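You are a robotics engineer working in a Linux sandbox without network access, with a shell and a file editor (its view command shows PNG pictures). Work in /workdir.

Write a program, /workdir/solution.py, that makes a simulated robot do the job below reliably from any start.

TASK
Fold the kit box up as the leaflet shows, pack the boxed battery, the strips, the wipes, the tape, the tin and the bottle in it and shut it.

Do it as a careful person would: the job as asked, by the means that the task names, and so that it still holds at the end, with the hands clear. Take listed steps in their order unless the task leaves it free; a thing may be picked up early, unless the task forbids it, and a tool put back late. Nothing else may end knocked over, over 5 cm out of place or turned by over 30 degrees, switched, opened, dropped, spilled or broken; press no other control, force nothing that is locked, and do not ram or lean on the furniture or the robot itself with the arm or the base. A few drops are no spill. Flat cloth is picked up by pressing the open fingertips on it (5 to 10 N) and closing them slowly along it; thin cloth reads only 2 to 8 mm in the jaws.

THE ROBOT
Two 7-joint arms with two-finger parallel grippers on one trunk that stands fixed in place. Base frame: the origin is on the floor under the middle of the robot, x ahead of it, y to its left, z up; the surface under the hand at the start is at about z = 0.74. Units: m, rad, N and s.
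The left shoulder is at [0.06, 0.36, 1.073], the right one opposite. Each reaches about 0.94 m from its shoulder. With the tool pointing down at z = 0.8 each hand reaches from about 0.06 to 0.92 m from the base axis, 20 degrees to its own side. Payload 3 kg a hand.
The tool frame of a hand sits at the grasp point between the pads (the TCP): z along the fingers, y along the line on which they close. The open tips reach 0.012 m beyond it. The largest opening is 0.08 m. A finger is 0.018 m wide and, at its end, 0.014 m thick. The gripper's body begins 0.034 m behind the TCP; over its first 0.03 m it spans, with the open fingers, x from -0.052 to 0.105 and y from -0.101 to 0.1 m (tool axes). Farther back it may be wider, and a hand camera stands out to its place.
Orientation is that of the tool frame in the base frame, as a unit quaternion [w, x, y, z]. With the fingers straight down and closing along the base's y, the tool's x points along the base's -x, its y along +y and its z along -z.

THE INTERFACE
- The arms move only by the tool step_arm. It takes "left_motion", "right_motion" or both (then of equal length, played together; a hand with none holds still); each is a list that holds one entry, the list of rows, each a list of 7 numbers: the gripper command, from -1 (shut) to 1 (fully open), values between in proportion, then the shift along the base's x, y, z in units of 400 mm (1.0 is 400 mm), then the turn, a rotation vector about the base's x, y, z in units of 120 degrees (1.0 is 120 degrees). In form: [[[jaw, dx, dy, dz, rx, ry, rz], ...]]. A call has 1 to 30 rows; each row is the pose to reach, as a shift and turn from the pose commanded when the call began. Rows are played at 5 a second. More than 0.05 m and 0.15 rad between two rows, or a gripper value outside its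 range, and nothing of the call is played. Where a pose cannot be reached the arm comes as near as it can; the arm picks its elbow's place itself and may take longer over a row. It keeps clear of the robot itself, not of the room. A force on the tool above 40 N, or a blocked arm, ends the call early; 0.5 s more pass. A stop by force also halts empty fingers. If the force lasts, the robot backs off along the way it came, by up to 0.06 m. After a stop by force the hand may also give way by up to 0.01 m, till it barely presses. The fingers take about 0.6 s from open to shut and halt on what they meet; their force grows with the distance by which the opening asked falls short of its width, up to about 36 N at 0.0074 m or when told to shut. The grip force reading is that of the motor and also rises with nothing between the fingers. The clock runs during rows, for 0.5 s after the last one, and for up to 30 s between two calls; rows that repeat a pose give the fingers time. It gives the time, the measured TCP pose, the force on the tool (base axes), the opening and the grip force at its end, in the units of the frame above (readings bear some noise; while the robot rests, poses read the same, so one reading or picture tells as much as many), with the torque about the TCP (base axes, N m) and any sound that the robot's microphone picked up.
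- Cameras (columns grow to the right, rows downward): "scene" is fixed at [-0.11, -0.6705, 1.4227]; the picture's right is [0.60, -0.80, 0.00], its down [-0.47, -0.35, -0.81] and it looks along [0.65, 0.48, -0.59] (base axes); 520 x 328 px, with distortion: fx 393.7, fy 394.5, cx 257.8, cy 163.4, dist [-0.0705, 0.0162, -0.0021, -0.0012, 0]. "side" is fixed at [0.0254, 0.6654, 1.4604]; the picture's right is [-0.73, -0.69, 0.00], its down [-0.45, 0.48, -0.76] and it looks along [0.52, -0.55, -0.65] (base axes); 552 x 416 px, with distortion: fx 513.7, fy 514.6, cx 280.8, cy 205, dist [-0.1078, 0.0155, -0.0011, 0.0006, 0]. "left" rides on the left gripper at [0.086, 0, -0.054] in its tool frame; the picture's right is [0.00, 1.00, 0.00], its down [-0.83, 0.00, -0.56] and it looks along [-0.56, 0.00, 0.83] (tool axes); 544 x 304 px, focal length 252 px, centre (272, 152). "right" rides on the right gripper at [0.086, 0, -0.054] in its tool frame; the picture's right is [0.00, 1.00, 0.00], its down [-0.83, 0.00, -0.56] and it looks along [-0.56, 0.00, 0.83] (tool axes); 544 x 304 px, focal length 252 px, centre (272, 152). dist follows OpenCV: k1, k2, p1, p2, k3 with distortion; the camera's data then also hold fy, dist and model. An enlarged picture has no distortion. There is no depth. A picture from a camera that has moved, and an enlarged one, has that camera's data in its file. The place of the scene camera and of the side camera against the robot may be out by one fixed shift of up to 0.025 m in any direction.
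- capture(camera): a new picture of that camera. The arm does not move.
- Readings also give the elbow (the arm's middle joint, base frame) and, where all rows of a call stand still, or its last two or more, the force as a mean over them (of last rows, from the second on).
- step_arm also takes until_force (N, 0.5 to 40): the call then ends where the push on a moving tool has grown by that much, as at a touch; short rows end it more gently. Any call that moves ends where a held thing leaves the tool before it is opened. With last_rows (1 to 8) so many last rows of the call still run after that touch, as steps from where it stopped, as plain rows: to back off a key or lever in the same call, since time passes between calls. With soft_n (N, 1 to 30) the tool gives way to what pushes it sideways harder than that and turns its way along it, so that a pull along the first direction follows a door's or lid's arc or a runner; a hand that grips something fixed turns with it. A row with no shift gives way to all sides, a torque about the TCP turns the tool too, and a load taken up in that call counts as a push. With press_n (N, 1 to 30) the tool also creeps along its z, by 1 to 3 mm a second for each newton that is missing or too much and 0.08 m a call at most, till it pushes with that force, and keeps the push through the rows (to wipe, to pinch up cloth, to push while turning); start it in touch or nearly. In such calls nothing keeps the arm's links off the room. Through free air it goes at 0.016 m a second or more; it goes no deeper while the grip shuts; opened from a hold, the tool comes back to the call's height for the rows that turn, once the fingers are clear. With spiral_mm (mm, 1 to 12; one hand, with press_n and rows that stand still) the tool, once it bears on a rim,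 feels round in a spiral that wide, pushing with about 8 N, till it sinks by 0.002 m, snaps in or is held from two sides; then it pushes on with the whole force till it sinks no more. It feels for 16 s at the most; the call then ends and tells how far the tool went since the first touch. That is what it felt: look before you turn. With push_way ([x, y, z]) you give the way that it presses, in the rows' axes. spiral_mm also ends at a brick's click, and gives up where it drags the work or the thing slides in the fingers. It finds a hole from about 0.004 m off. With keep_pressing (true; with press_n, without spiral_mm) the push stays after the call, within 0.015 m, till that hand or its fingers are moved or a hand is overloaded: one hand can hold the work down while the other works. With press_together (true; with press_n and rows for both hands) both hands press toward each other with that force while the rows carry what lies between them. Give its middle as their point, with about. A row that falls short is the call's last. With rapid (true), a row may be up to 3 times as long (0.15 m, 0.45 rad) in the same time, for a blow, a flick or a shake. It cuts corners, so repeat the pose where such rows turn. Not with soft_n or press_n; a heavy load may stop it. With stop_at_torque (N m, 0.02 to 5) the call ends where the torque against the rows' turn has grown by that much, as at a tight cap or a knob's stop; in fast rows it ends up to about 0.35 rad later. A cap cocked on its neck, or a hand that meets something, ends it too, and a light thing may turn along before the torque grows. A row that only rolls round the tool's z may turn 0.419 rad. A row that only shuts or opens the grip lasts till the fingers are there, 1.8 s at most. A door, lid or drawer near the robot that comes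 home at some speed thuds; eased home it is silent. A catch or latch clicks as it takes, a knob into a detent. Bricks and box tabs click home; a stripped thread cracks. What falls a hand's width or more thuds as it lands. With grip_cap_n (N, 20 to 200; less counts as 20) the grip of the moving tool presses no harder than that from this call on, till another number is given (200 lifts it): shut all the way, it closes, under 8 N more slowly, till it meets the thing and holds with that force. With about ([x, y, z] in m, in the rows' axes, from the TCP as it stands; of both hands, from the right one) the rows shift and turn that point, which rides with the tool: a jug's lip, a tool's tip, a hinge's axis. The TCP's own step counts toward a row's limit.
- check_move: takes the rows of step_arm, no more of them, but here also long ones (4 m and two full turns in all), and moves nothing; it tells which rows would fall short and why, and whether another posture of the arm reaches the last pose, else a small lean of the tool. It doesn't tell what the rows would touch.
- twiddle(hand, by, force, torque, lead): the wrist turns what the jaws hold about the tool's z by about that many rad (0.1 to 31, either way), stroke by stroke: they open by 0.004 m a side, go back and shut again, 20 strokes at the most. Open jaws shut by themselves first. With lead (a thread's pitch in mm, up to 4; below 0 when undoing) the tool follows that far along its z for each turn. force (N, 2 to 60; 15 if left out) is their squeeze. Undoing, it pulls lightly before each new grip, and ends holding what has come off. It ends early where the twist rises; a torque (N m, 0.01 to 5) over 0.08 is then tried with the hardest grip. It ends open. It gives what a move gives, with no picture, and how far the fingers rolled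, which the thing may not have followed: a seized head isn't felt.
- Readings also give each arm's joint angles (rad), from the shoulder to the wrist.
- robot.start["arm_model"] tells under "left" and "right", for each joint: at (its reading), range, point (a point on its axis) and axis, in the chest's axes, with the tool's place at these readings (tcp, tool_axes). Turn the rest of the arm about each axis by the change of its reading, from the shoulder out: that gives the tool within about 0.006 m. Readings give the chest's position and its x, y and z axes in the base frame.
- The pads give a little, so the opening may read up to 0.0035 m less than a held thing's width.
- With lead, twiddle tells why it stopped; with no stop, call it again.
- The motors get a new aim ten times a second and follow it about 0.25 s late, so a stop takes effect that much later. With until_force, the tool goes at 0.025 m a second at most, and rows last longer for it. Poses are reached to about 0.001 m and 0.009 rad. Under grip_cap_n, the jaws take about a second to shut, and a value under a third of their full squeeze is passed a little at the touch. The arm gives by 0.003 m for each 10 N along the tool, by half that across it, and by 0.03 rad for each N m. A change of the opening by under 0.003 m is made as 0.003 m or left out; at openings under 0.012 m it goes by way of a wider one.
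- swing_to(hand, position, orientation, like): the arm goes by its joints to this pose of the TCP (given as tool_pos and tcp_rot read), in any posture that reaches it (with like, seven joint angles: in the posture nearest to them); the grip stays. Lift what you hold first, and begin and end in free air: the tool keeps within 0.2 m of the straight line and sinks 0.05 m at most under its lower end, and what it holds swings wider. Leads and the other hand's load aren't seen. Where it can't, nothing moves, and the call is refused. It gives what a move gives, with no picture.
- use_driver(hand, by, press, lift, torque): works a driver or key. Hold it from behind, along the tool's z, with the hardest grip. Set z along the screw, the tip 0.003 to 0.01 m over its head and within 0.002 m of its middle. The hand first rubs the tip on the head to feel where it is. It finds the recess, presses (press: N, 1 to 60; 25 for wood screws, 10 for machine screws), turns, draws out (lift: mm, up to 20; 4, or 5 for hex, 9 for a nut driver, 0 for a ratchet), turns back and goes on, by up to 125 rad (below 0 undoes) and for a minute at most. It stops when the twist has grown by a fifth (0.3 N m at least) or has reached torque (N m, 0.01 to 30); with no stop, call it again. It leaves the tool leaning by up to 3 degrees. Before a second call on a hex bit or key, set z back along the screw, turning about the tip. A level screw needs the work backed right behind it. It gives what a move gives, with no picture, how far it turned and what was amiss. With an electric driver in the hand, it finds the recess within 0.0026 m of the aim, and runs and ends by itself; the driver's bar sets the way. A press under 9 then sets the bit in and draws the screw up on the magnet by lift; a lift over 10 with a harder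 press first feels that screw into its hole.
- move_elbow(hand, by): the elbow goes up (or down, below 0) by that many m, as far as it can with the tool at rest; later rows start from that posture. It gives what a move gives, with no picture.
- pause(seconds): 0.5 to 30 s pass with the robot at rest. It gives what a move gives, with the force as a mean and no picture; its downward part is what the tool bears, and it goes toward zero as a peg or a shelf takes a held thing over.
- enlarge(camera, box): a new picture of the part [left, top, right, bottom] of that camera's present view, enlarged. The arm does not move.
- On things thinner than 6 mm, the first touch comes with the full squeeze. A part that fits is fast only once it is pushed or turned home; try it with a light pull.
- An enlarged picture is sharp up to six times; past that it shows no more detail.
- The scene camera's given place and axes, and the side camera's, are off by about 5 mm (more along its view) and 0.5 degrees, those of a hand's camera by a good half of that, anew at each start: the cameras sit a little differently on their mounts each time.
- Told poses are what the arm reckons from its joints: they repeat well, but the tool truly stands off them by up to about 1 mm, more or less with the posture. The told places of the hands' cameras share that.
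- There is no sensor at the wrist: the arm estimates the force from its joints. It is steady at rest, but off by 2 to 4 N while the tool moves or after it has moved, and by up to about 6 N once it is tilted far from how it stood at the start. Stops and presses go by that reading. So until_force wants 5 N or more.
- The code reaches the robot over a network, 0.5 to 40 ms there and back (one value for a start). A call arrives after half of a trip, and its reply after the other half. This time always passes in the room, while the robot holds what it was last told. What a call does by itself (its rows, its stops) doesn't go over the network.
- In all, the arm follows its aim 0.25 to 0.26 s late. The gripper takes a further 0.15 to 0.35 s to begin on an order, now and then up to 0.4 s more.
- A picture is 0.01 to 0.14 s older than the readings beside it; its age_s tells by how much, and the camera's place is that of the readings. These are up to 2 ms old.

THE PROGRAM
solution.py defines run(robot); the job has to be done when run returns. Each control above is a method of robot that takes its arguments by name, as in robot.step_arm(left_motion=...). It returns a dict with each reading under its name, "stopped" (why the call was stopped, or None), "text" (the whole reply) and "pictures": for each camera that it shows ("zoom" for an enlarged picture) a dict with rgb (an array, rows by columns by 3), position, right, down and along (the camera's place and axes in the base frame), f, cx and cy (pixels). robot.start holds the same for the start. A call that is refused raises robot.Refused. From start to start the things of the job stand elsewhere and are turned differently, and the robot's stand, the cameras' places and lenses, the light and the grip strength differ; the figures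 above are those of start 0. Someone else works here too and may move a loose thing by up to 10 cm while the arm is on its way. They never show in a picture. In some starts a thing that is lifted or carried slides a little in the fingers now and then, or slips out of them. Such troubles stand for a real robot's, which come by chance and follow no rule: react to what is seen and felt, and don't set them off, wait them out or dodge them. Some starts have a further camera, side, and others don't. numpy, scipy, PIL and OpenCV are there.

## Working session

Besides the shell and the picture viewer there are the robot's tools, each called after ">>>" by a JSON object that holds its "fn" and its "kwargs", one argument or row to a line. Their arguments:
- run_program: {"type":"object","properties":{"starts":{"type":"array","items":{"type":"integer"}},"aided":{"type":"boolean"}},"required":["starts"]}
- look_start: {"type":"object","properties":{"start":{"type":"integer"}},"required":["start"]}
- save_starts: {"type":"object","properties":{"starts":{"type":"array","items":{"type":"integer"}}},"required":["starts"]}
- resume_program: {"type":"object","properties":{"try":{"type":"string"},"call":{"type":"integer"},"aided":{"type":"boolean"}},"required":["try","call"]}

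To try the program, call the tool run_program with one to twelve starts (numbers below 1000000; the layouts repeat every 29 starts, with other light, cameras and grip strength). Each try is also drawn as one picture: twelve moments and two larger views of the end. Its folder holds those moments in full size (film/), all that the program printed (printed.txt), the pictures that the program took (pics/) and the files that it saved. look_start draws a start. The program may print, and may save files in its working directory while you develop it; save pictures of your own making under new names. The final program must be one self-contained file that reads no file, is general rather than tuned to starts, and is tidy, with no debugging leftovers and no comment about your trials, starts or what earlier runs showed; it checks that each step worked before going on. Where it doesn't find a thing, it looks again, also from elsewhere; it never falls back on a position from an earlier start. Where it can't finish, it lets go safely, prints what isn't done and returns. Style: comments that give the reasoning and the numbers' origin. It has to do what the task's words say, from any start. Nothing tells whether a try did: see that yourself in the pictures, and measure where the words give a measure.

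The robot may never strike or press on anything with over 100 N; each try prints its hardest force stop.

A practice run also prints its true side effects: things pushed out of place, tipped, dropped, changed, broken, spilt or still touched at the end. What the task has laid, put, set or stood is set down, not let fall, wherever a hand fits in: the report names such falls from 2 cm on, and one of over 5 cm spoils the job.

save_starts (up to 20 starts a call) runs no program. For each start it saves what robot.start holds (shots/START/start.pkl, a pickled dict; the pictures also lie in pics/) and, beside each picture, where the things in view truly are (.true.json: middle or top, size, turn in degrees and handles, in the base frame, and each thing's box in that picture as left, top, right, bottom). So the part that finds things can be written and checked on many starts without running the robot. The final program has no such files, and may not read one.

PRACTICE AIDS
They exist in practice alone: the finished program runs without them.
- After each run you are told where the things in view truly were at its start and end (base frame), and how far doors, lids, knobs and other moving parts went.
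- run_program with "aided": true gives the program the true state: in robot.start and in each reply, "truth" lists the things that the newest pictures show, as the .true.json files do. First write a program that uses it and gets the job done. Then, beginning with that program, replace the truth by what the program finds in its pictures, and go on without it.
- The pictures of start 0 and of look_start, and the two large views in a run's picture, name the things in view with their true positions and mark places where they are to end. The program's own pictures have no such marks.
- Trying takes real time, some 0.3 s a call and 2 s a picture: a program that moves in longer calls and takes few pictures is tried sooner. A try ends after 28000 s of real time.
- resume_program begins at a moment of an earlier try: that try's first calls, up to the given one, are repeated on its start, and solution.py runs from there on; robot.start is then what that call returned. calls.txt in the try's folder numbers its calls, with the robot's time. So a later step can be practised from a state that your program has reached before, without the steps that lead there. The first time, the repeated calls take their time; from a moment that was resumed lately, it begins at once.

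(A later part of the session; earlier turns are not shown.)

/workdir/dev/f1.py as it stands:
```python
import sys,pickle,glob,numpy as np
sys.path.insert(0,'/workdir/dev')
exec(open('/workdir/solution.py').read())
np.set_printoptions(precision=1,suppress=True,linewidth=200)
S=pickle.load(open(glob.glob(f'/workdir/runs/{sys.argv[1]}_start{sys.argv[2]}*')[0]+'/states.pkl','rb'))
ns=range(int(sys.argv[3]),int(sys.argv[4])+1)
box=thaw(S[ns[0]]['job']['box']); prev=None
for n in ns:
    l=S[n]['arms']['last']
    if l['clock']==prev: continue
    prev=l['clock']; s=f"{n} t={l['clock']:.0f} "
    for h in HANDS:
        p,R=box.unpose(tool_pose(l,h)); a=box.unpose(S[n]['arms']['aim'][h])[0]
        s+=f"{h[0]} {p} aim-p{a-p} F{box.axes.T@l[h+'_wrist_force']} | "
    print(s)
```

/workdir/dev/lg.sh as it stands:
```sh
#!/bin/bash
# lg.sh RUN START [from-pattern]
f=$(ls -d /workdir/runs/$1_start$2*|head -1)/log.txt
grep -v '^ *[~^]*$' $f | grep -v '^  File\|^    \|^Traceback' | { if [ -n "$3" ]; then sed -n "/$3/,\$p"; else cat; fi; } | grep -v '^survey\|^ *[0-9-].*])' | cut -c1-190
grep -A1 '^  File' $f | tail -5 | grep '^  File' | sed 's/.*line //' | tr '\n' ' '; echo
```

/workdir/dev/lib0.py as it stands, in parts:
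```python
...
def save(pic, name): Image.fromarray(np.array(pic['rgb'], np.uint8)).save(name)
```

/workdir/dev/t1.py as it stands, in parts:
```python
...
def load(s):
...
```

>>> {"fn": "resume_program", "kwargs": {
  "try": "068_start126",
  "call": 441,
  "aided": true
}}

```text
start 126: the program ran to its end; ended at 793 s after 25 calls; force stops 1, the hardest at 40 N; side effects: kitbox front is still touched; kitbox inner is still touched; picture: runs/069_start126/film.png
truly, at the start (base frame, m): kit box middle [0.471, -0.076, 0.741], turned -174.0 degrees; boxed battery middle [0.339, 0.248, 0.748], turned 20.0 degrees; kit box inside top [0.471, -0.078, 0.743], turned -174.0 degrees; strips middle [0.426, -0.597, 0.748], turned 134.0 degrees; wipes middle [0.453, 0.233, 0.749], turned 148.0 degrees; tape middle [0.448, -0.504, 0.75], turned -108.0 degrees; tin middle [0.605, 0.198, 0.749], turned 109.0 degrees; bottle middle [0.571, -0.525, 0.749], turned -150.0 degrees; kit box right lid wing middle [0.375, -0.315, 0.741], turned to 0.0 degrees (shut 90.0, open 0.0); kit box lid middle [0.495, -0.298, 0.741], turned to 0.0 degrees (shut 90.0, open 0.0); kit box right back ear middle [0.352, -0.204, 0.741], turned to 0.0 degrees (shut 90.0, open 0.0); kit box lid flap middle [0.507, -0.402, 0.741], turned to 0.0 degrees (shut 90.0, open 0.0); kit box back wall middle [0.483, -0.19, 0.741], turned to -0.0 degrees (shut 90.0, open 0.0); kit box wall top middle [0.455, 0.066, 0.741], turned to -0.0 degrees (shut 90.0, open 0.0); kit box front wall middle [0.458, 0.037, 0.741], turned to -0.0 degrees (shut 90.0, open 0.0); kit box inner wall middle [0.452, 0.093, 0.741], turned to -0.0 degrees (shut 90.0, open 0.0)
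truly, at the end (base frame, m): kit box middle [0.454, 0.081, 0.741], turned -176.0 degrees; boxed battery middle [0.67, 0.273, 0.748], turned 0.0 degrees; kit box inside top [0.454, 0.079, 0.743], turned -176.0 degrees; strips middle [0.426, -0.597, 0.748], turned 134.0 degrees; wipes middle [0.685, 0.176, 0.749], turned 90.0 degrees; tape middle [0.448, -0.504, 0.75], turned -108.0 degrees; tin middle [0.762, 0.211, 0.749], turned 56.0 degrees; bottle middle [0.571, -0.525, 0.749], turned -150.0 degrees; kit box wall top middle [0.449, 0.167, 0.791], turned to 93.2 degrees (shut 90.0, open 0.0); kit box front wall middle [0.449, 0.17, 0.767], turned to 89.6 degrees (shut 90.0, open 0.0); kit box inner wall middle [0.449, 0.164, 0.767], turned to 87.4 degrees (shut 90.0, open 0.0); kit box right front ear middle [0.372, 0.162, 0.767], turned to 89.6 degrees (shut 90.0, open 0.0); kit box left front ear middle [0.526, 0.172, 0.767], turned to 89.6 degrees (shut 90.0, open 0.0); kit box right side middle [0.348, 0.075, 0.767], turned to 89.6 degrees (shut 90.0, open 0.0); kit box left side middle [0.561, 0.088, 0.767], turned to 89.6 degrees (shut 90.0, open 0.0); kit box right back ear middle [0.381, -0.007, 0.767], turned to 95.5 degrees (shut 90.0, open 0.0)
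truly, parts that move: kit box right lid wing turns from 90 (shut) to 0 (open) degrees: 0 at the start, 0 to 162.3 on the way, 88.6 at the end; kit box lid turns from 90 (shut) to 0 (open) degrees: 0 at the start, -1.1 to 48.8 on the way, 39.1 at the end; kit box right back ear turns from 90 (shut) to 0 (open) degrees: 0 at the start, -46.6 to 160.7 on the way, 95.5 at the end; kit box lid flap turns from 90 (shut) to 0 (open) degrees: 0 at the start, 0 to 128.7 on the way, 92.1 at the end; kit box back wall turns from 90 (shut) to 0 (open) degrees: -0 at the start, -1.5 to 0.3 on the way, 0 at the end; kit box wall top turns from 90 (shut) to 0 (open) degrees: -0 at the start, -1 to 97.9 on the way, 93.2 at the end; kit box front wall turns from 90 (shut) to 0 (open) degrees: -0 at the start, -1.3 to 91.5 on the way, 89.6 at the end; kit box inner wall turns from 90 (shut) to 0 (open) degrees: -0 at the start, -0.6 to 107 on the way, 87.4 at the end
```

```bash
cd /workdir; cat runs/069_start126/log.txt | cut -c1-200; ls runs/069_start126; cat dev/mont.py
```

```text
#445 slope 25: t=781 r(-2.0,289.9,69.0) F(0,12,2) op0.0 l(-0.0,-88.2,30.7) F(1,-8,1) op9.4 off(-1,-3,1d,tilt0) top=93 front=90 inner=87 flap=121 RFe=90 LFe=90 Rwing=89
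     {'top': (92.8, 445), 'front': (90.5, 445), 'inner': (87.4, 445), 'RFe': (90.0, 445), 'LFe': (90.1, 445), 'flap': (120.9, 445), 'Rs': (89.6, 444), 'lid': (0.2, 445), 'Rwing': (88.6, 445)}
#446 slope 35: t=782 r(-2.2,274.5,103.4) F(3,12,5) op0.0 l(0.3,-89.2,30.4) F(1,-10,2) op9.4 off(-1,-4,1d,tilt0) flap=117 lid=6
     {'top': (92.8, 446), 'front': (90.5, 446), 'inner': (87.4, 446), 'RFe': (90.0, 446), 'LFe': (90.1, 446), 'flap': (117.0, 446), 'Rs': (89.6, 444), 'lid': (5.8, 446), 'Rwing': (88.6, 446)}
#447 slope 45: t=784 r(-1.8,253.1,134.1) F(1,13,8) op0.0 l(0.2,-89.4,30.4) F(0,-10,-1) op9.4 off(-1,-4,1d,tilt0) flap=112 lid=15
     {'top': (92.8, 447), 'front': (90.5, 447), 'inner': (87.4, 447), 'RFe': (90.0, 447), 'LFe': (90.1, 447), 'flap': (111.7, 447), 'lid': (15.4, 447), 'Rwing': (88.6, 447)}
     {'top': (92.8, 451), 'front': (90.5, 451), 'inner': (87.4, 451), 'RFe': (90.1, 451), 'LFe': (90.2, 451), 'flap': (111.7, 451), 'lid': (15.4, 451), 'Rwing': (88.6, 451)}
#452 slope 52: t=785 r(-1.6,233.4,151.9) F(1,9,6) op0.0 l(0.2,-89.4,30.4) F(1,-9,1) op9.4 off(-1,-4,1d,tilt0) flap=106 lid=28
     {'top': (92.8, 452), 'front': (90.5, 452), 'inner': (87.4, 452), 'RFe': (90.1, 452), 'LFe': (90.2, 452), 'flap': (106.1, 452), 'lid': (28.5, 452), 'Rwing': (88.6, 452)}
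#453 slope 60: t=786 r(-0.9,209.2,168.8) F(2,4,4) op0.0 l(0.0,-88.7,30.4) F(-0,-8,-1) op9.4 off(-1,-3,1d,tilt0) flap=101 lid=38
     {'top': (92.8, 453), 'front': (90.5, 453), 'inner': (87.4, 453), 'RFe': (90.1, 453), 'LFe': (90.1, 453), 'flap': (101.0, 453), 'lid': (38.2, 453), 'Rwing': (88.6, 453)}
#454 slope 68: t=788 r(-0.7,183.7,182.9) F(4,3,4) op0.0 l(0.1,-88.1,30.8) F(1,-7,1) op9.4 off(-1,-3,1d,tilt0) flap=97 lid=44 Rs=90
     {'top': (92.8, 454), 'front': (90.5, 454), 'inner': (87.4, 454), 'RFe': (90.0, 454), 'LFe': (90.1, 454), 'flap': (96.9, 454), 'Rs': (89.6, 454), 'lid': (43.7, 454), 'Rwing': (88.6, 453)}
#455 slope 75: t=789 r(-0.5,159.1,193.1) F(1,3,3) op0.0 l(0.0,-86.9,30.6) F(0,-2,-0) op9.4 off(-1,-2,1d,tilt0) flap=93 lid=48
     {'top': (93.0, 455), 'front': (90.3, 455), 'inner': (87.4, 455), 'RFe': (89.8, 455), 'LFe': (89.9, 455), 'flap': (93.0, 455), 'Rs': (89.6, 455), 'lid': (47.6, 455), 'Rwing': (88.6, 453)}
     {'top': (93.0, 459), 'front': (90.3, 459), 'inner': (87.4, 459), 'RFe': (89.8, 459), 'LFe': (89.9, 459), 'flap': (93.0, 459), 'Rs': (89.6, 459), 'lid': (47.6, 459)}
#460 slope 82: t=790 r(0.1,134.9,199.6) F(0,2,2) op0.0 l(-0.0,-86.5,30.6) F(0,-2,-1) op9.4 
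     {'top': (93.2, 460), 'front': (90.0, 460), 'inner': (87.4, 460), 'RFe': (89.6, 460), 'LFe': (89.6, 460), 'flap': (91.5, 460), 'Rs': (89.6, 460), 'lid': (48.8, 460)}
#461 slope 88: t=791 r(-0.2,113.7,202.9) F(0,0,0) op0.0 l(0.2,-85.9,30.7) F(0,-0,-2) op9.4 lid=39
     {'top': (93.2, 461), 'front': (89.8, 461), 'inner': (87.4, 461), 'RFe': (89.6, 461), 'LFe': (89.6, 461), 'flap': (92.1, 461), 'Rs': (89.6, 461), 'lid': (39.1, 461)}
#462 slope 102: t=793 r(-0.1,67.4,200.5) F(1,1,0) op0.0 l(0.2,-85.8,30.8) F(1,-0,1) op9.4 Ls=90 RBe=96
     {'top': (93.2, 462), 'front': (89.6, 462), 'inner': (87.4, 462), 'RFe': (89.6, 462), 'LFe': (89.6, 462), 'flap': (92.1, 461), 'Rs': (89.6, 462), 'Ls': (89.6, 462), 'lid': (39.1, 461), 'RBe': (95.
     {'top': (93.2, 466), 'front': (89.6, 466), 'inner': (87.4, 466), 'RFe': (89.6, 466), 'LFe': (89.6, 466), 'Rs': (89.6, 466), 'Ls': (89.6, 466), 'RBe': (95.5, 466)}
calls.txt
film
film.png
log.txt
pics
printed.txt
scene102.png
scene45.png
scene75.png
side102.png
side45.png
side75.png
solution.py
states.pkl
views.pkl
import pickle, numpy as np, cv2, sys
from PIL import Image
cam=sys.argv[1]; ss=[int(a) for a in sys.argv[3:]]
ims=[]
for s in ss:
    d=pickle.load(open(f'shots/{s}/start.pkl','rb'))
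    if cam in d['pictures']:
        im=np.array(d['pictures'][cam]['rgb'],np.uint8)
    else: im=np.zeros((10,10,3),np.uint8)
    im=cv2.resize(im,(520,328)); cv2.putText(im,str(s),(5,20),0,0.7,(255,0,0),2)
    ims.append(im)
while len(ims)%3: ims.append(ims[0]*0)
Image.fromarray(np.vstack([np.hstack(ims[i:i+3]) for i in range(0,len(ims),3)])).save(sys.argv[2])
```

```bash
cd /workdir; python3 -c "
from PIL import Image
import numpy as np
ims=[[Image.open(f'runs/069_start126/{c}{s}.png').resize((500,385)) for s in (45,75,102)] for c in ('scene','side')]
Image.fromarray(np.vstack([np.hstack(r) for r in ims])).save('/tmp/a.png')"; tail -32 runs/069_start126/calls.txt | head -14; sed -n 425,445p runs/068_start126/calls.txt; python3 dev/f1.py 068 126 433 446; python3 dev/f1.py 069 126 441 446
```

```text
435 759.0 s step_arm
436 761.3 s step_arm
437 765.6 s step_arm
438 769.1 s pause
439 771.6 s step_arm
440 773.1 s step_arm
441 774.0 s step_arm
442 777.7 s step_arm
443 779.8 s step_arm
444 779.8 s capture
445 781.1 s step_arm
446 782.5 s step_arm
447 783.8 s step_arm
448 783.8 s capture
425 738.3 s pause
426 740.2 s step_arm
427 740.2 s capture
428 741.9 s step_arm
429 743.2 s step_arm
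430 745.7 s step_arm
431 752.2 s pause
432 754.1 s step_arm
433 754.1 s capture
434 757.7 s step_arm
435 759.0 s step_arm
436 761.3 s step_arm
437 765.6 s step_arm
438 769.1 s pause
439 771.6 s step_arm
440 773.1 s step_arm
441 774.0 s step_arm
442 777.7 s step_arm
443 779.8 s step_arm
444 786.3 s step_arm
445 787.6 s step_arm
433 t=754 l [  0.4 -85.9  30.6] aim-p[-0.4  0.2 -0.6] F[ 0.7 -2.3  1.5] | r [-51.9 101.5  67.3] aim-p[ 0.2 -0.1  0.5] F[ 0.5 -0.6 -0.2] | 
434 t=758 l [  0.3 -85.9  30.6] aim-p[-0.3  0.2 -0.6] F[ 0.7 -2.6  1.8] | r [ -0.1 311.7  90.8] aim-p[ 0.1  0.3 -0.8] F[ 0.6 -0.2 -1. ] | 
435 t=759 l [  0.2 -85.8  30.6] aim-p[-0.2  0.1 -0.6] F[-0.4 -1.2  1.4] | r [ -0.5 311.4  20.9] aim-p[ 0.5  0.5 -0. ] F[ 1.9 -0.4  1.2] | 
436 t=761 l [  0.1 -85.9  30.6] aim-p[-0.1  0.2 -0.6] F[-0.6 -1.6  1.5] | r [ -0.4 311.8  21. ] aim-p[ 0.4  0.2 -0.1] F[1.3 0.7 1.6] | 
437 t=766 l [ -0.1 -85.9  30.6] aim-p[ 0.1  0.2 -0.6] F[-0.4 -2.1  1. ] | r [ -0.4 195.2 199.9] aim-p[ 0.4 -1.  -0.9] F[-0.4  4.5  0.9] | 
438 t=769 l [  0.  -86.   30.6] aim-p[-0.   0.3 -0.6] F[-0.7 -2.3  1. ] | r [ -0.3 194.8 200.1] aim-p[ 0.3 -0.6 -1.1] F[-0.1  4.4  1. ] | 
439 t=772 l [  0.1 -85.9  30.6] aim-p[-0.1  0.2 -0.6] F[ 0.1 -2.1  1.6] | r [ -0.9 278.6 120.6] aim-p[ 0.9  0.3 -0.6] F[ 2.2 -1.2  0.8] | 
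440 t=773 l [  0.1 -85.8  30.6] aim-p[-0.1  0.1 -0.6] F[-0.1 -1.4  0.7] | r [ -0.9 278.8 120.4] aim-p[ 0.9  0.1 -0.4] F[ 1.4 -0.9  1.2] | 
441 t=774 l [  0.2 -85.9  30.6] aim-p[-0.2  0.2 -0.6] F[ 0.2 -1.7  0.8] | r [  0.  268.8 164.4] aim-p[-0.   0.3 -0.5] F[ 0.4  0.8 -0.5] | 
442 t=778 l [  0.2 -85.8  30.6] aim-p[-0.2  0.1 -0.6] F[ 0.3 -1.1  0.7] | r [ -0.4 319.9 199.9] aim-p[0.4 0.4 0.1] F[-0.6 -1.2 -1.9] | 
443 t=780 l [  0.2 -85.9  30.6] aim-p[-0.2  0.2 -0.6] F[ 0.8 -2.   1.8] | r [ -0.7 320.   68.4] aim-p[ 0.7  0.3 -0.5] F[-0.7 -2.5  0.3] | 
444 t=786 l [  0.2 -86.3  30.6] aim-p[-0.2  0.6 -0.6] F[-0.2 -3.1  0.7] | r [  0.  104.6 202.5] aim-p[-0.  -0.1 -0.5] F[2.2 1.2 0.9] | 
445 t=788 l [  0.1 -85.8  30.6] aim-p[-0.1  0.1 -0.6] F[ 0.  -0.9  0.8] | r [  0.1  67.2 200.1] aim-p[-0.1  0.7  0.4] F[2.7 1.9 0.4] | 
446 t=790 l [  0.1 -85.8  30.6] aim-p[-0.1  0.1 -0.6] F[-0.4 -0.7  0.3] | r [ -0.   67.5 200.2] aim-p[0.  0.4 0.3] F[3.1 1.6 0.3] | 
441 t=774 l [ -0.  -86.1  30.6] aim-p[ 0.   0.4 -0.6] F[ 0.2 -1.7  0.8] | r [  0.1 268.9 164.4] aim-p[-0.1  0.2 -0.5] F[ 0.4  0.8 -0.5] | 
442 t=778 l [ -0.  -85.9  30.6] aim-p[ 0.   0.2 -0.6] F[ 0.1 -1.4  0.3] | r [ -0.  319.8 200. ] aim-p[ 0.   0.5 -0. ] F[-0.6 -1.  -1.9] | 
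443 t=780 l [ -0.  -86.   30.6] aim-p[ 0.   0.3 -0.6] F[ 1.  -2.1  3. ] | r [ -0.3 320.   68.3] aim-p[ 0.3  0.3 -0.4] F[-0.8 -3.1 -0.4] | 
445 t=781 l [ -0.  -88.2  30.7] aim-p[ 0.   2.5 -0.7] F[ 1.1 -7.8  1.3] | r [ -2.  289.9  69. ] aim-p[ 2.  -4.6 -1.1] F[ 0.5 11.6  1.7] | 
446 t=782 l [  0.3 -89.2  30.4] aim-p[-0.3  3.5 -0.4] F[  1.2 -10.1   2.1] | r [ -2.2 274.5 103.4] aim-p[ 2.2 -4.8 -2.2] F[ 2.5 12.2  4.9] | 
```

View /tmp/a.png

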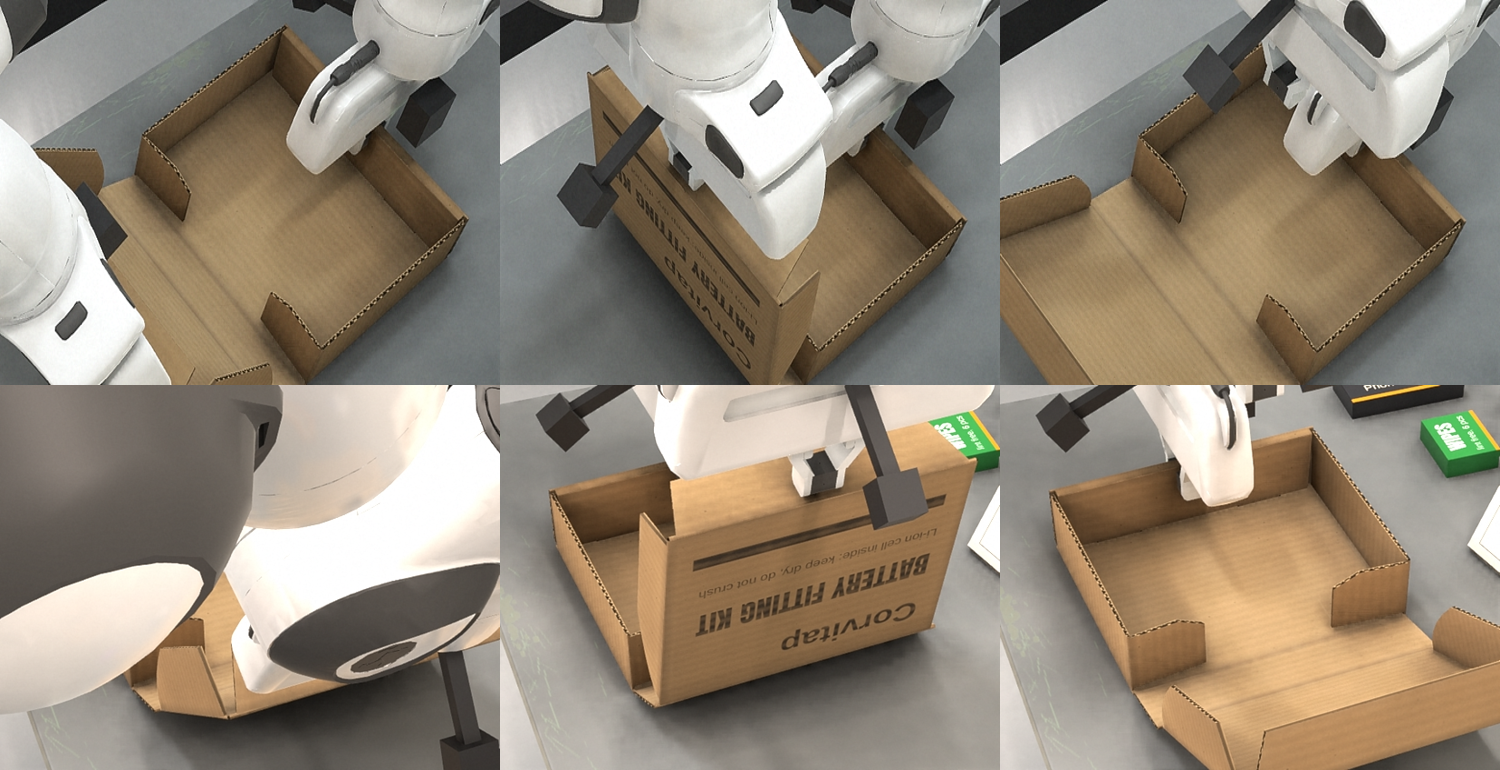

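```bash
cd /workdir
cat > dev/ears.py <<'E'
import pickle,glob,sys
for d in sorted(glob.glob('/workdir/runs/06[268]_start*')):
    try: V=pickle.load(open(d+'/views.pkl','rb'))
    except Exception: continue
    out={}
    for v in V:
        for x in v['truth']:
            if 'back ear' in x['name'] or 'wing' in x['name']:
                o=out.setdefault(x['name'][8:].replace(' back ear','E').replace(' lid wing','W'),[])
                if x['now']>60 and (not o or abs(o[-1][1]-x['now'])>0.9): o.append((v['n'],round(x['now'])))
    print(d[-12:],{k:' '.join(f'{n}:{a}' for n,a in o) for k,o in sorted(out.items()) if o})
E
python3 dev/ears.py
```

```text
/062_start58 {'leftE': '190:88', 'rightE': '190:88'}
/062_start61 {'leftE': '136:89 301:88', 'leftW': '271:94', 'rightE': '136:88', 'rightW': '241:97 250:89'}
/062_start62 {'leftE': '155:86', 'leftW': '266:98 291:87', 'rightE': '155:88 215:87'}
/062_start80 {'leftE': '155:88', 'rightE': '155:88'}
/066_start87 {}
/066_start89 {'leftE': '176:88 230:87', 'leftW': '332:94', 'rightE': '176:87 227:86', 'rightW': '281:97 302:98 311:90'}
/066_start91 {'leftE': '167:88', 'leftW': '299:98 308:89', 'rightE': '167:88', 'rightW': '329:94'}
/066_start97 {}
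068_start100 {'leftE': '159:89 241:88 350:94 391:98 425:101', 'leftW': '391:94', 'rightE': '159:90 238:89 344:95 385:99 419:103 536:96', 'rightW': '292:96 301:89 569:88 595:87 621:86'}
068_start105 {}
068_start109 {'leftE': '156:88 271:87 355:95', 'rightE': '156:90 241:89 349:95', 'rightW': '308:94 317:86'}
068_start116 {'leftE': '246:89 442:94', 'rightE': '246:88 325:87 436:94', 'rightW': '395:96 404:89'}
068_start120 {'leftE': '154:90 235:89 327:94 368:99', 'leftW': '288:98 297:89', 'rightE': '154:90 238:89 333:96 374:98', 'rightW': '374:94'}
068_start126 {'leftE': '282:88 433:95 474:98', 'leftW': '474:94', 'rightE': '282:89 334:88 427:96 468:100 573:96', 'rightW': '388:96 397:89 616:91'}
/068_start93 {'leftE': '183:89 237:88', 'rightE': '183:90 234:89', 'rightW': '288:95 297:88'}
/068_start94 {'leftE': '136:90 216:89 309:96 350:99', 'leftW': '270:95 279:88 517:87 530:86 554:92', 'rightE': '136:89 219:88 315:95 356:100 502:96', 'rightW': '356:93 520:92 530:90'}
```

```bash
cd /workdir; for s in 116 109 120 94 100 126 93; do echo "######## $s"; dev/lg.sh 068 $s '==== front' | sed '/==== flap/,$d' | grep  'down [0-9]\|preload\|lifted\|inspect\|engaged\|STOP\|UPSET\|heard\|squeez' | sed 's/share.*err//' | cut -c1-170; done
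```

```text
######## 116
#257 down 3.2: t=420 l(0.3,-212.7,0.9) F(-2,-0,0) op0.0 
#260 preload: t=424 l(0.6,-207.7,0.7) F(-1,-10,2) op0.0 r(-0.2,19.4,3.6) F(6,7,26) op0.0 
#261 lifted: t=430 l(0.2,-170.3,73.7) F(-2,-1,-1) op0.0 inner=-2 top=4
#266 inspect  [-0.0, 0.6],0.3 front=3/0 top=0/4
!!!! UPSET Upset('the front wall did not come up') ['fold_front']
#271 inspect  [-0.2, 0.9],0.2 top=7/4 front=-1/0
#284 down 3.0: t=460 l(-0.3,-212.3,0.1) F(-1,-1,5) op0.0 
#287 preload: t=464 l(-0.3,-207.0,0.1) F(-2,-12,4) op0.0 r(-1.2,19.2,3.7) F(7,8,25) op0.0 
#288 lifted: t=470 l(-0.1,-171.3,71.7) F(-2,-5,0) op0.0 inner=11 top=21 front=31
#293 inspect  [0.6, 0.3],0.1 top=3/7 front=15/11
#304 engaged 2.8: t=492 l(0.2,-202.1,16.2) F(0,-7,0) op0.0 inner=0 top=7 front=11
   #315 STOP stopped in row 29 (left hand): the held thing left the tool; the commanded pose is now the measured one
   #317 heard: click, click
#317 squeezing: t=518 l(0.0,-86.0,12.5) F(-2,-0,3) op9.3 inner=100 top=80
#326 inspect  [0.2, 1.5],-0.2 top=53/92 front=89/89 inner=37/87
######## 109
#167 down 3.7: t=311 l(0.2,-213.1,1.0) F(1,3,-0) op0.0 off(2,-1,-0d,tilt0) 
#170 preload: t=315 l(0.2,-207.6,1.3) F(-1,-12,-2) op0.0 r(0.5,19.4,3.5) F(5,9,26) op0.0 off(2,-1,-0d,tilt0) 
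#171 lifted: t=321 l(0.1,-168.4,74.0) F(0,1,-2) op0.0 off(2,-1,-0d,tilt0) inner=-2 top=6
#176 inspect  [-0.7, 1.7],-0.2 near side=89/86 top=8/6 inner=-2/-2
!!!! UPSET Upset('the front wall did not come up') ['fold_front']
#181 inspect  [-0.6, 1.4],-0.2 near side=89/86 front=-3/1 top=11/6 inner=1/-2
#194 down 3.8: t=351 l(0.6,-212.7,0.9) F(-1,2,-2) op0.0 off(2,-0,-0d,tilt0) 
#197 preload: t=354 l(0.3,-206.6,2.5) F(-3,-13,-0) op0.0 r(0.8,19.6,3.4) F(6,7,24) op0.0 off(2,-0,-0d,tilt0) 
#198 lifted: t=360 l(0.5,-169.1,74.3) F(1,-2,-2) op0.0 off(2,-0,-0d,tilt0) inner=10 top=22 front=33
#203 inspect  [-1.1, 1.3],-0.0 near side=89/86 front=13/12 top=7/8
#214 engaged 2.4: t=382 l(-0.1,-201.8,17.4) F(2,-5,1) op0.0 inner=0 top=8 front=12
   #225 STOP stopped in row 29 (left hand): the held thing left the tool; the commanded pose is now the measured one
#227 squeezing: t=409 l(-0.0,-86.6,13.2) F(0,-1,3) op13.5 off(2,-3,-0d,tilt0) inner=102 top=71 Ls=88 Rs=88
#228 squeezing: t=412 l(0.1,-86.1,12.0) F(1,2,-1) op10.3 off(3,-1,-0d,tilt0) inner=109
   #233 heard: click, click
#233 squeezing: t=423 l(0.1,-86.2,8.2) F(1,1,2) op9.5 off(3,0,1d,tilt0) inner=100 top=80
#242 inspect  [-0.6, 1.0],0.2 front=90/89 top=52/92 inner=39/87
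######## 120
   #165 STOP stopped in row 3 (right hand): the force on the tool passed its limit at 40 N (the readings are from after the stop); the commanded pose is now the measured 
#165 down 2.8: t=303 r(1.3,-212.2,0.3) F(1,1,1) op0.0 
#169 preload: t=308 r(0.2,-206.2,0.3) F(1,-13,0) op0.0 l(-1.1,19.5,3.3) F(10,4,25) op0.0 
#170 lifted: t=314 r(0.2,-168.1,73.9) F(0,0,-1) op0.0 inner=-2 top=7
#175 inspect  [1.0, 0.5],-0.1 front=4/0 top=1/7 inner=-2/-2
!!!! UPSET Upset('the front wall did not come up') ['fold_front']
#180 inspect  [0.9, 0.6],-0.1 inner=-4/-2 front=2/0 top=6/7
#193 down 2.9: t=344 r(0.5,-212.5,0.1) F(2,0,5) op0.2 
#196 preload: t=348 r(0.4,-205.5,0.4) F(1,-11,6) op0.0 l(-1.5,19.7,3.3) F(10,3,25) op0.0 
#197 lifted: t=354 r(0.7,-169.6,70.8) F(1,-2,0) op0.0 off(-2,-0,-0d,tilt0) inner=10 top=24 front=32
#202 inspect  [1.7, 0.3],0.2 inner=-2/0 front=16/11 top=4/8
#213 engaged 3.6: t=375 r(-0.2,-201.3,16.4) F(2,-7,2) op0.0 off(-2,1,0d,tilt0) inner=0 top=9 front=11
   #224 STOP stopped in row 29 (right hand): the held thing left the tool; the commanded pose is now the measured one
#226 squeezing: t=403 r(-0.4,-86.2,14.2) F(1,-0,7) op12.6 off(0,-2,0d,tilt0) inner=105 top=69 Rs=88 Ls=88
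   #227 heard: click, click
#227 squeezing: t=405 r(0.2,-86.1,12.5) F(-0,-0,2) op9.4 inner=100 top=80
#236 inspect  [0.3, 0.0],-0.2 inner=92/88 front=89/89 top=85/92
######## 94
#147 down 3.3: t=276 r(0.7,-211.4,1.1) F(-1,1,0) op0.0 
#150 preload: t=280 r(0.8,-207.4,1.0) F(0,-12,2) op0.0 l(0.0,20.1,3.0) F(11,4,25) op0.0 
#151 lifted: t=286 r(0.3,-167.7,73.8) F(-0,1,0) op0.0 inner=-2 top=7
#157 inspect  [0.7, 0.9],0.0 front=3/-0 top=2/7
!!!! UPSET Upset('the front wall did not come up') ['fold_front']
#162 inspect  [0.5, 0.7],0.0 top=7/7 front=1/-0
#175 down 2.9: t=320 r(0.8,-211.8,0.2) F(2,-0,6) op0.0 
#178 preload: t=323 r(0.3,-207.7,0.2) F(-1,-12,6) op0.0 l(-0.5,19.5,3.0) F(10,3,25) op0.0 
#179 lifted: t=330 r(0.6,-171.4,70.7) F(-3,-2,-0) op0.0 inner=10 top=23 front=32
#184 inspect  [0.0, 0.4],-0.1 top=8/8 inner=0/0 front=13/12
#195 engaged 2.9: t=351 r(-0.2,-201.6,17.2) F(-0,-7,3) op0.0 inner=0 top=9 front=11
#207 squeezing: t=377 r(-0.8,-84.9,14.3) F(0,-0,8) op19.2 off(1,-4,0d,tilt0) inner=82 front=89 top=84
#208 squeezing: t=380 r(-0.8,-84.9,12.1) F(-2,-1,4) op9.6 off(2,1,0d,tilt0) inner=101 top=80
   #209 heard: click, click
#217 inspect  [0.5, 1.0],0.0 top=79/94 inner=92/86 front=88/89
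######## 100
#170 down 3.4: t=317 l(0.9,-212.1,0.7) F(-1,0,-2) op0.0 
#173 preload: t=321 l(0.8,-206.2,0.8) F(1,-12,0) op0.0 r(-0.9,19.5,3.9) F(5,7,24) op0.0 
#174 lifted: t=327 l(0.9,-167.2,73.5) F(-1,-1,-1) op0.0 inner=-2 top=6
#179 inspect  [-0.4, -0.4],0.1 front=-2/0 top=9/6
!!!! UPSET Upset('the front wall did not come up') ['fold_front']
#184 inspect  [-0.4, -0.7],0.1 inner=-4/-2 front=3/0 top=4/6
#197 down 3.3: t=357 l(0.9,-212.1,0.6) F(1,1,1) op0.0 
#200 preload: t=361 l(0.7,-206.0,0.9) F(-0,-12,1) op0.0 r(-1.1,20.0,3.7) F(7,7,25) op0.0 
#201 lifted: t=367 l(0.6,-168.6,73.2) F(-1,-2,1) op0.0 inner=10 top=22 front=33
#206 inspect  [0.4, -0.7],-0.0 inner=1/0 front=16/12 top=2/8
#217 engaged 4.8: t=389 l(0.8,-200.0,18.4) F(1,-8,3) op0.0 off(-1,2,0d,tilt0) inner=0 top=8 front=12
#229 squeezing: t=416 l(0.1,-84.2,14.2) F(-1,-1,4) op12.2 inner=105 top=70 Ls=88
   #230 heard: click, click
#230 squeezing: t=418 l(0.6,-84.0,12.0) F(-1,1,3) op9.4 off(1,2,0d,tilt0) inner=101 top=80
#239 inspect  [-0.2, -0.9],-0.1 inner=38/87 front=89/89 top=53/92
######## 126
#293 down 2.9: t=493 l(0.6,-212.3,0.6) F(3,-3,8) op0.0 
#296 preload: t=497 l(0.5,-209.0,0.3) F(2,-11,8) op0.0 r(-1.0,20.1,3.7) F(7,6,25) op0.0 
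#297 lifted: t=503 l(0.7,-175.6,71.4) F(1,-9,4) op0.0 inner=13 top=14 front=30
#302 inspect  [0.9, 0.1],0.1 near side=88/85 front=12/10 inner=-4/-1
#313 engaged 2.8: t=524 l(-0.3,-203.9,5.0) F(-0,-4,-0) op0.0 inner=-1 top=-1 front=10
   #324 STOP stopped in row 29 (left hand): the held thing left the tool; the commanded pose is now the measured one
#326 squeezing: t=552 l(-0.2,-86.6,13.1) F(-1,-2,3) op11.0 off(-1,-2,0d,tilt0) inner=107 top=70 Ls=88
   #327 heard: click, click
#335 inspect  [1.1, -0.5],0.0 front=90/90 inner=44/86 top=47/94
######## 93
#194 down 3.7: t=334 l(0.2,-212.0,0.9) F(2,1,1) op0.0 front=-0
#197 preload: t=338 l(0.2,-208.2,1.1) F(-1,-12,1) op0.0 r(-1.4,19.5,3.4) F(5,4,23) op0.0 
#198 lifted: t=344 l(0.4,-173.2,73.9) F(-0,-6,2) op0.0 inner=14 top=19 front=30
#203 inspect  [0.8, 1.1],0.2 front=11/10 top=9/5 inner=-5/-1
#214 engaged 1.5: t=365 l(-0.1,-204.8,10.9) F(-1,-6,1) op0.0 inner=-1 top=6 front=10
#226 squeezing: t=392 l(0.1,-85.0,13.7) F(1,-2,4) op11.2 inner=107 top=69 Ls=88 Rs=88
   #227 heard: click, click
#235 inspect  [0.2, 0.4],0.0 front=89/89 top=48/93 inner=42/87
```

```bash
cd /workdir; cat runs/068_start105/log.txt | cut -c1-260 | head; cat dev/tl.py dev/sv.py; python3 dev/sv.py 068 105 2 3 5 6 8 9 11 12
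```

```text
==== survey #0 t=0
survey 0.06868686868686869 {'left': array([-0.01565107, -0.26300687, -1.08820334, -0.0121638 ,  0.09501563,
        0.13742262]), 'right': array([0., 0., 0., 0., 0., 0.])}
!!!! UPSET Upset('the blank is not seen at one place in all the pictures') ['survey']
==== survey #12 t=11
survey 0.07 {'left': array([ 0.15871031, -0.09159297, -0.19253488,  0.02107339,  0.09367061,
        0.05643062]), 'right': array([0., 0., 0., 0., 0., 0.])}
!!!! UPSET Upset('the blank is not seen at one place in all the pictures') ['survey']
==== survey #27 t=30
survey 0.047244094488188976 {'left': array([ 0.22930467, -0.17662295, -0.28545717,  0.03215272,  0.15907618,
import sys,time,glob,re
for f in ('core','dbg','vision','things','plan','job'): exec(open(f'/workdir/dev/{f}.py').read())
def draw(view,place,folds,k=2):
    im=cv2.resize(np.uint8(np.clip(view.rgb*110,0,255)),None,fx=k,fy=k,interpolation=cv2.INTER_CUBIC)
    fr=cv2.resize(view.free.astype('u1'),None,fx=k,fy=k)==0; im[fr]=im[fr]*[.7,.7,1]
    m=outline_matches(view,place,folds,4); r=misses(view,m,unfold(place,folds))
    for e,n,d in zip(m['edge'],m['normal'],r):
        p=(e+n*d+.5)*k-.5; cv2.circle(im,tuple(np.int32(p*8)),10,(0,255,0) if abs(d)<1 else (255,0,0),-1,cv2.LINE_AA,3)
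    return im
def recs(run,s):
    v=pickle.load(open(glob.glob(f'/workdir/runs/{run}_start{s}*')[0]+'/views.pkl','rb'))
    for x in v: x['view']=View(x['picture'],x['hand'],x['mount'],robot_parts(x['reading'])); x['box']=thaw(x['box'])
    return v
def cases(run,s):
    """inspect calls: (n, step, views, box, folds before, truth)"""
    v={x['n']:x for x in recs(run,s)}; step=None; out=[]
    for l in open(glob.glob(f'/workdir/runs/{run}_start{s}*')[0]+'/log.txt'):
        m=re.match(r'==== (.*) #',l)
        if m: step=m.group(1)
        m=re.match(r'#(\d+) inspect',l)
        if m and int(m.group(1))-1 in v and (not out or out[-1][0]!=int(m.group(1))):
            n=int(m.group(1)); a,b=v[n-1],v[n]
            out.append((n,step,[a['view'],b['view']],a['box'],a['folds'],true_folds(a['truth']+b['truth'],a['box'].mirror)))
    return out
# sv.py RUN START n... -> /tmp/a.png
import sys,pickle,glob,numpy as np
from PIL import Image
V=pickle.load(open(glob.glob(f'/workdir/runs/{sys.argv[1]}_start{sys.argv[2]}*')[0]+'/views.pkl','rb'))
ns=[int(a) for a in sys.argv[3:]]
if not ns: print([(v['n'],v['hand'][0]) for v in V]); sys.exit()
ims=[Image.fromarray(v['picture']['rgb']).resize((748,418),Image.LANCZOS) for v in V if v['n'] in ns]
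W=Image.new('RGB',(748*min(2,len(ims)),418*((len(ims)+1)//2)))
for i,im in enumerate(ims): W.paste(im,(748*(i%2),418*(i//2)))
W.save('/tmp/a.png')
```

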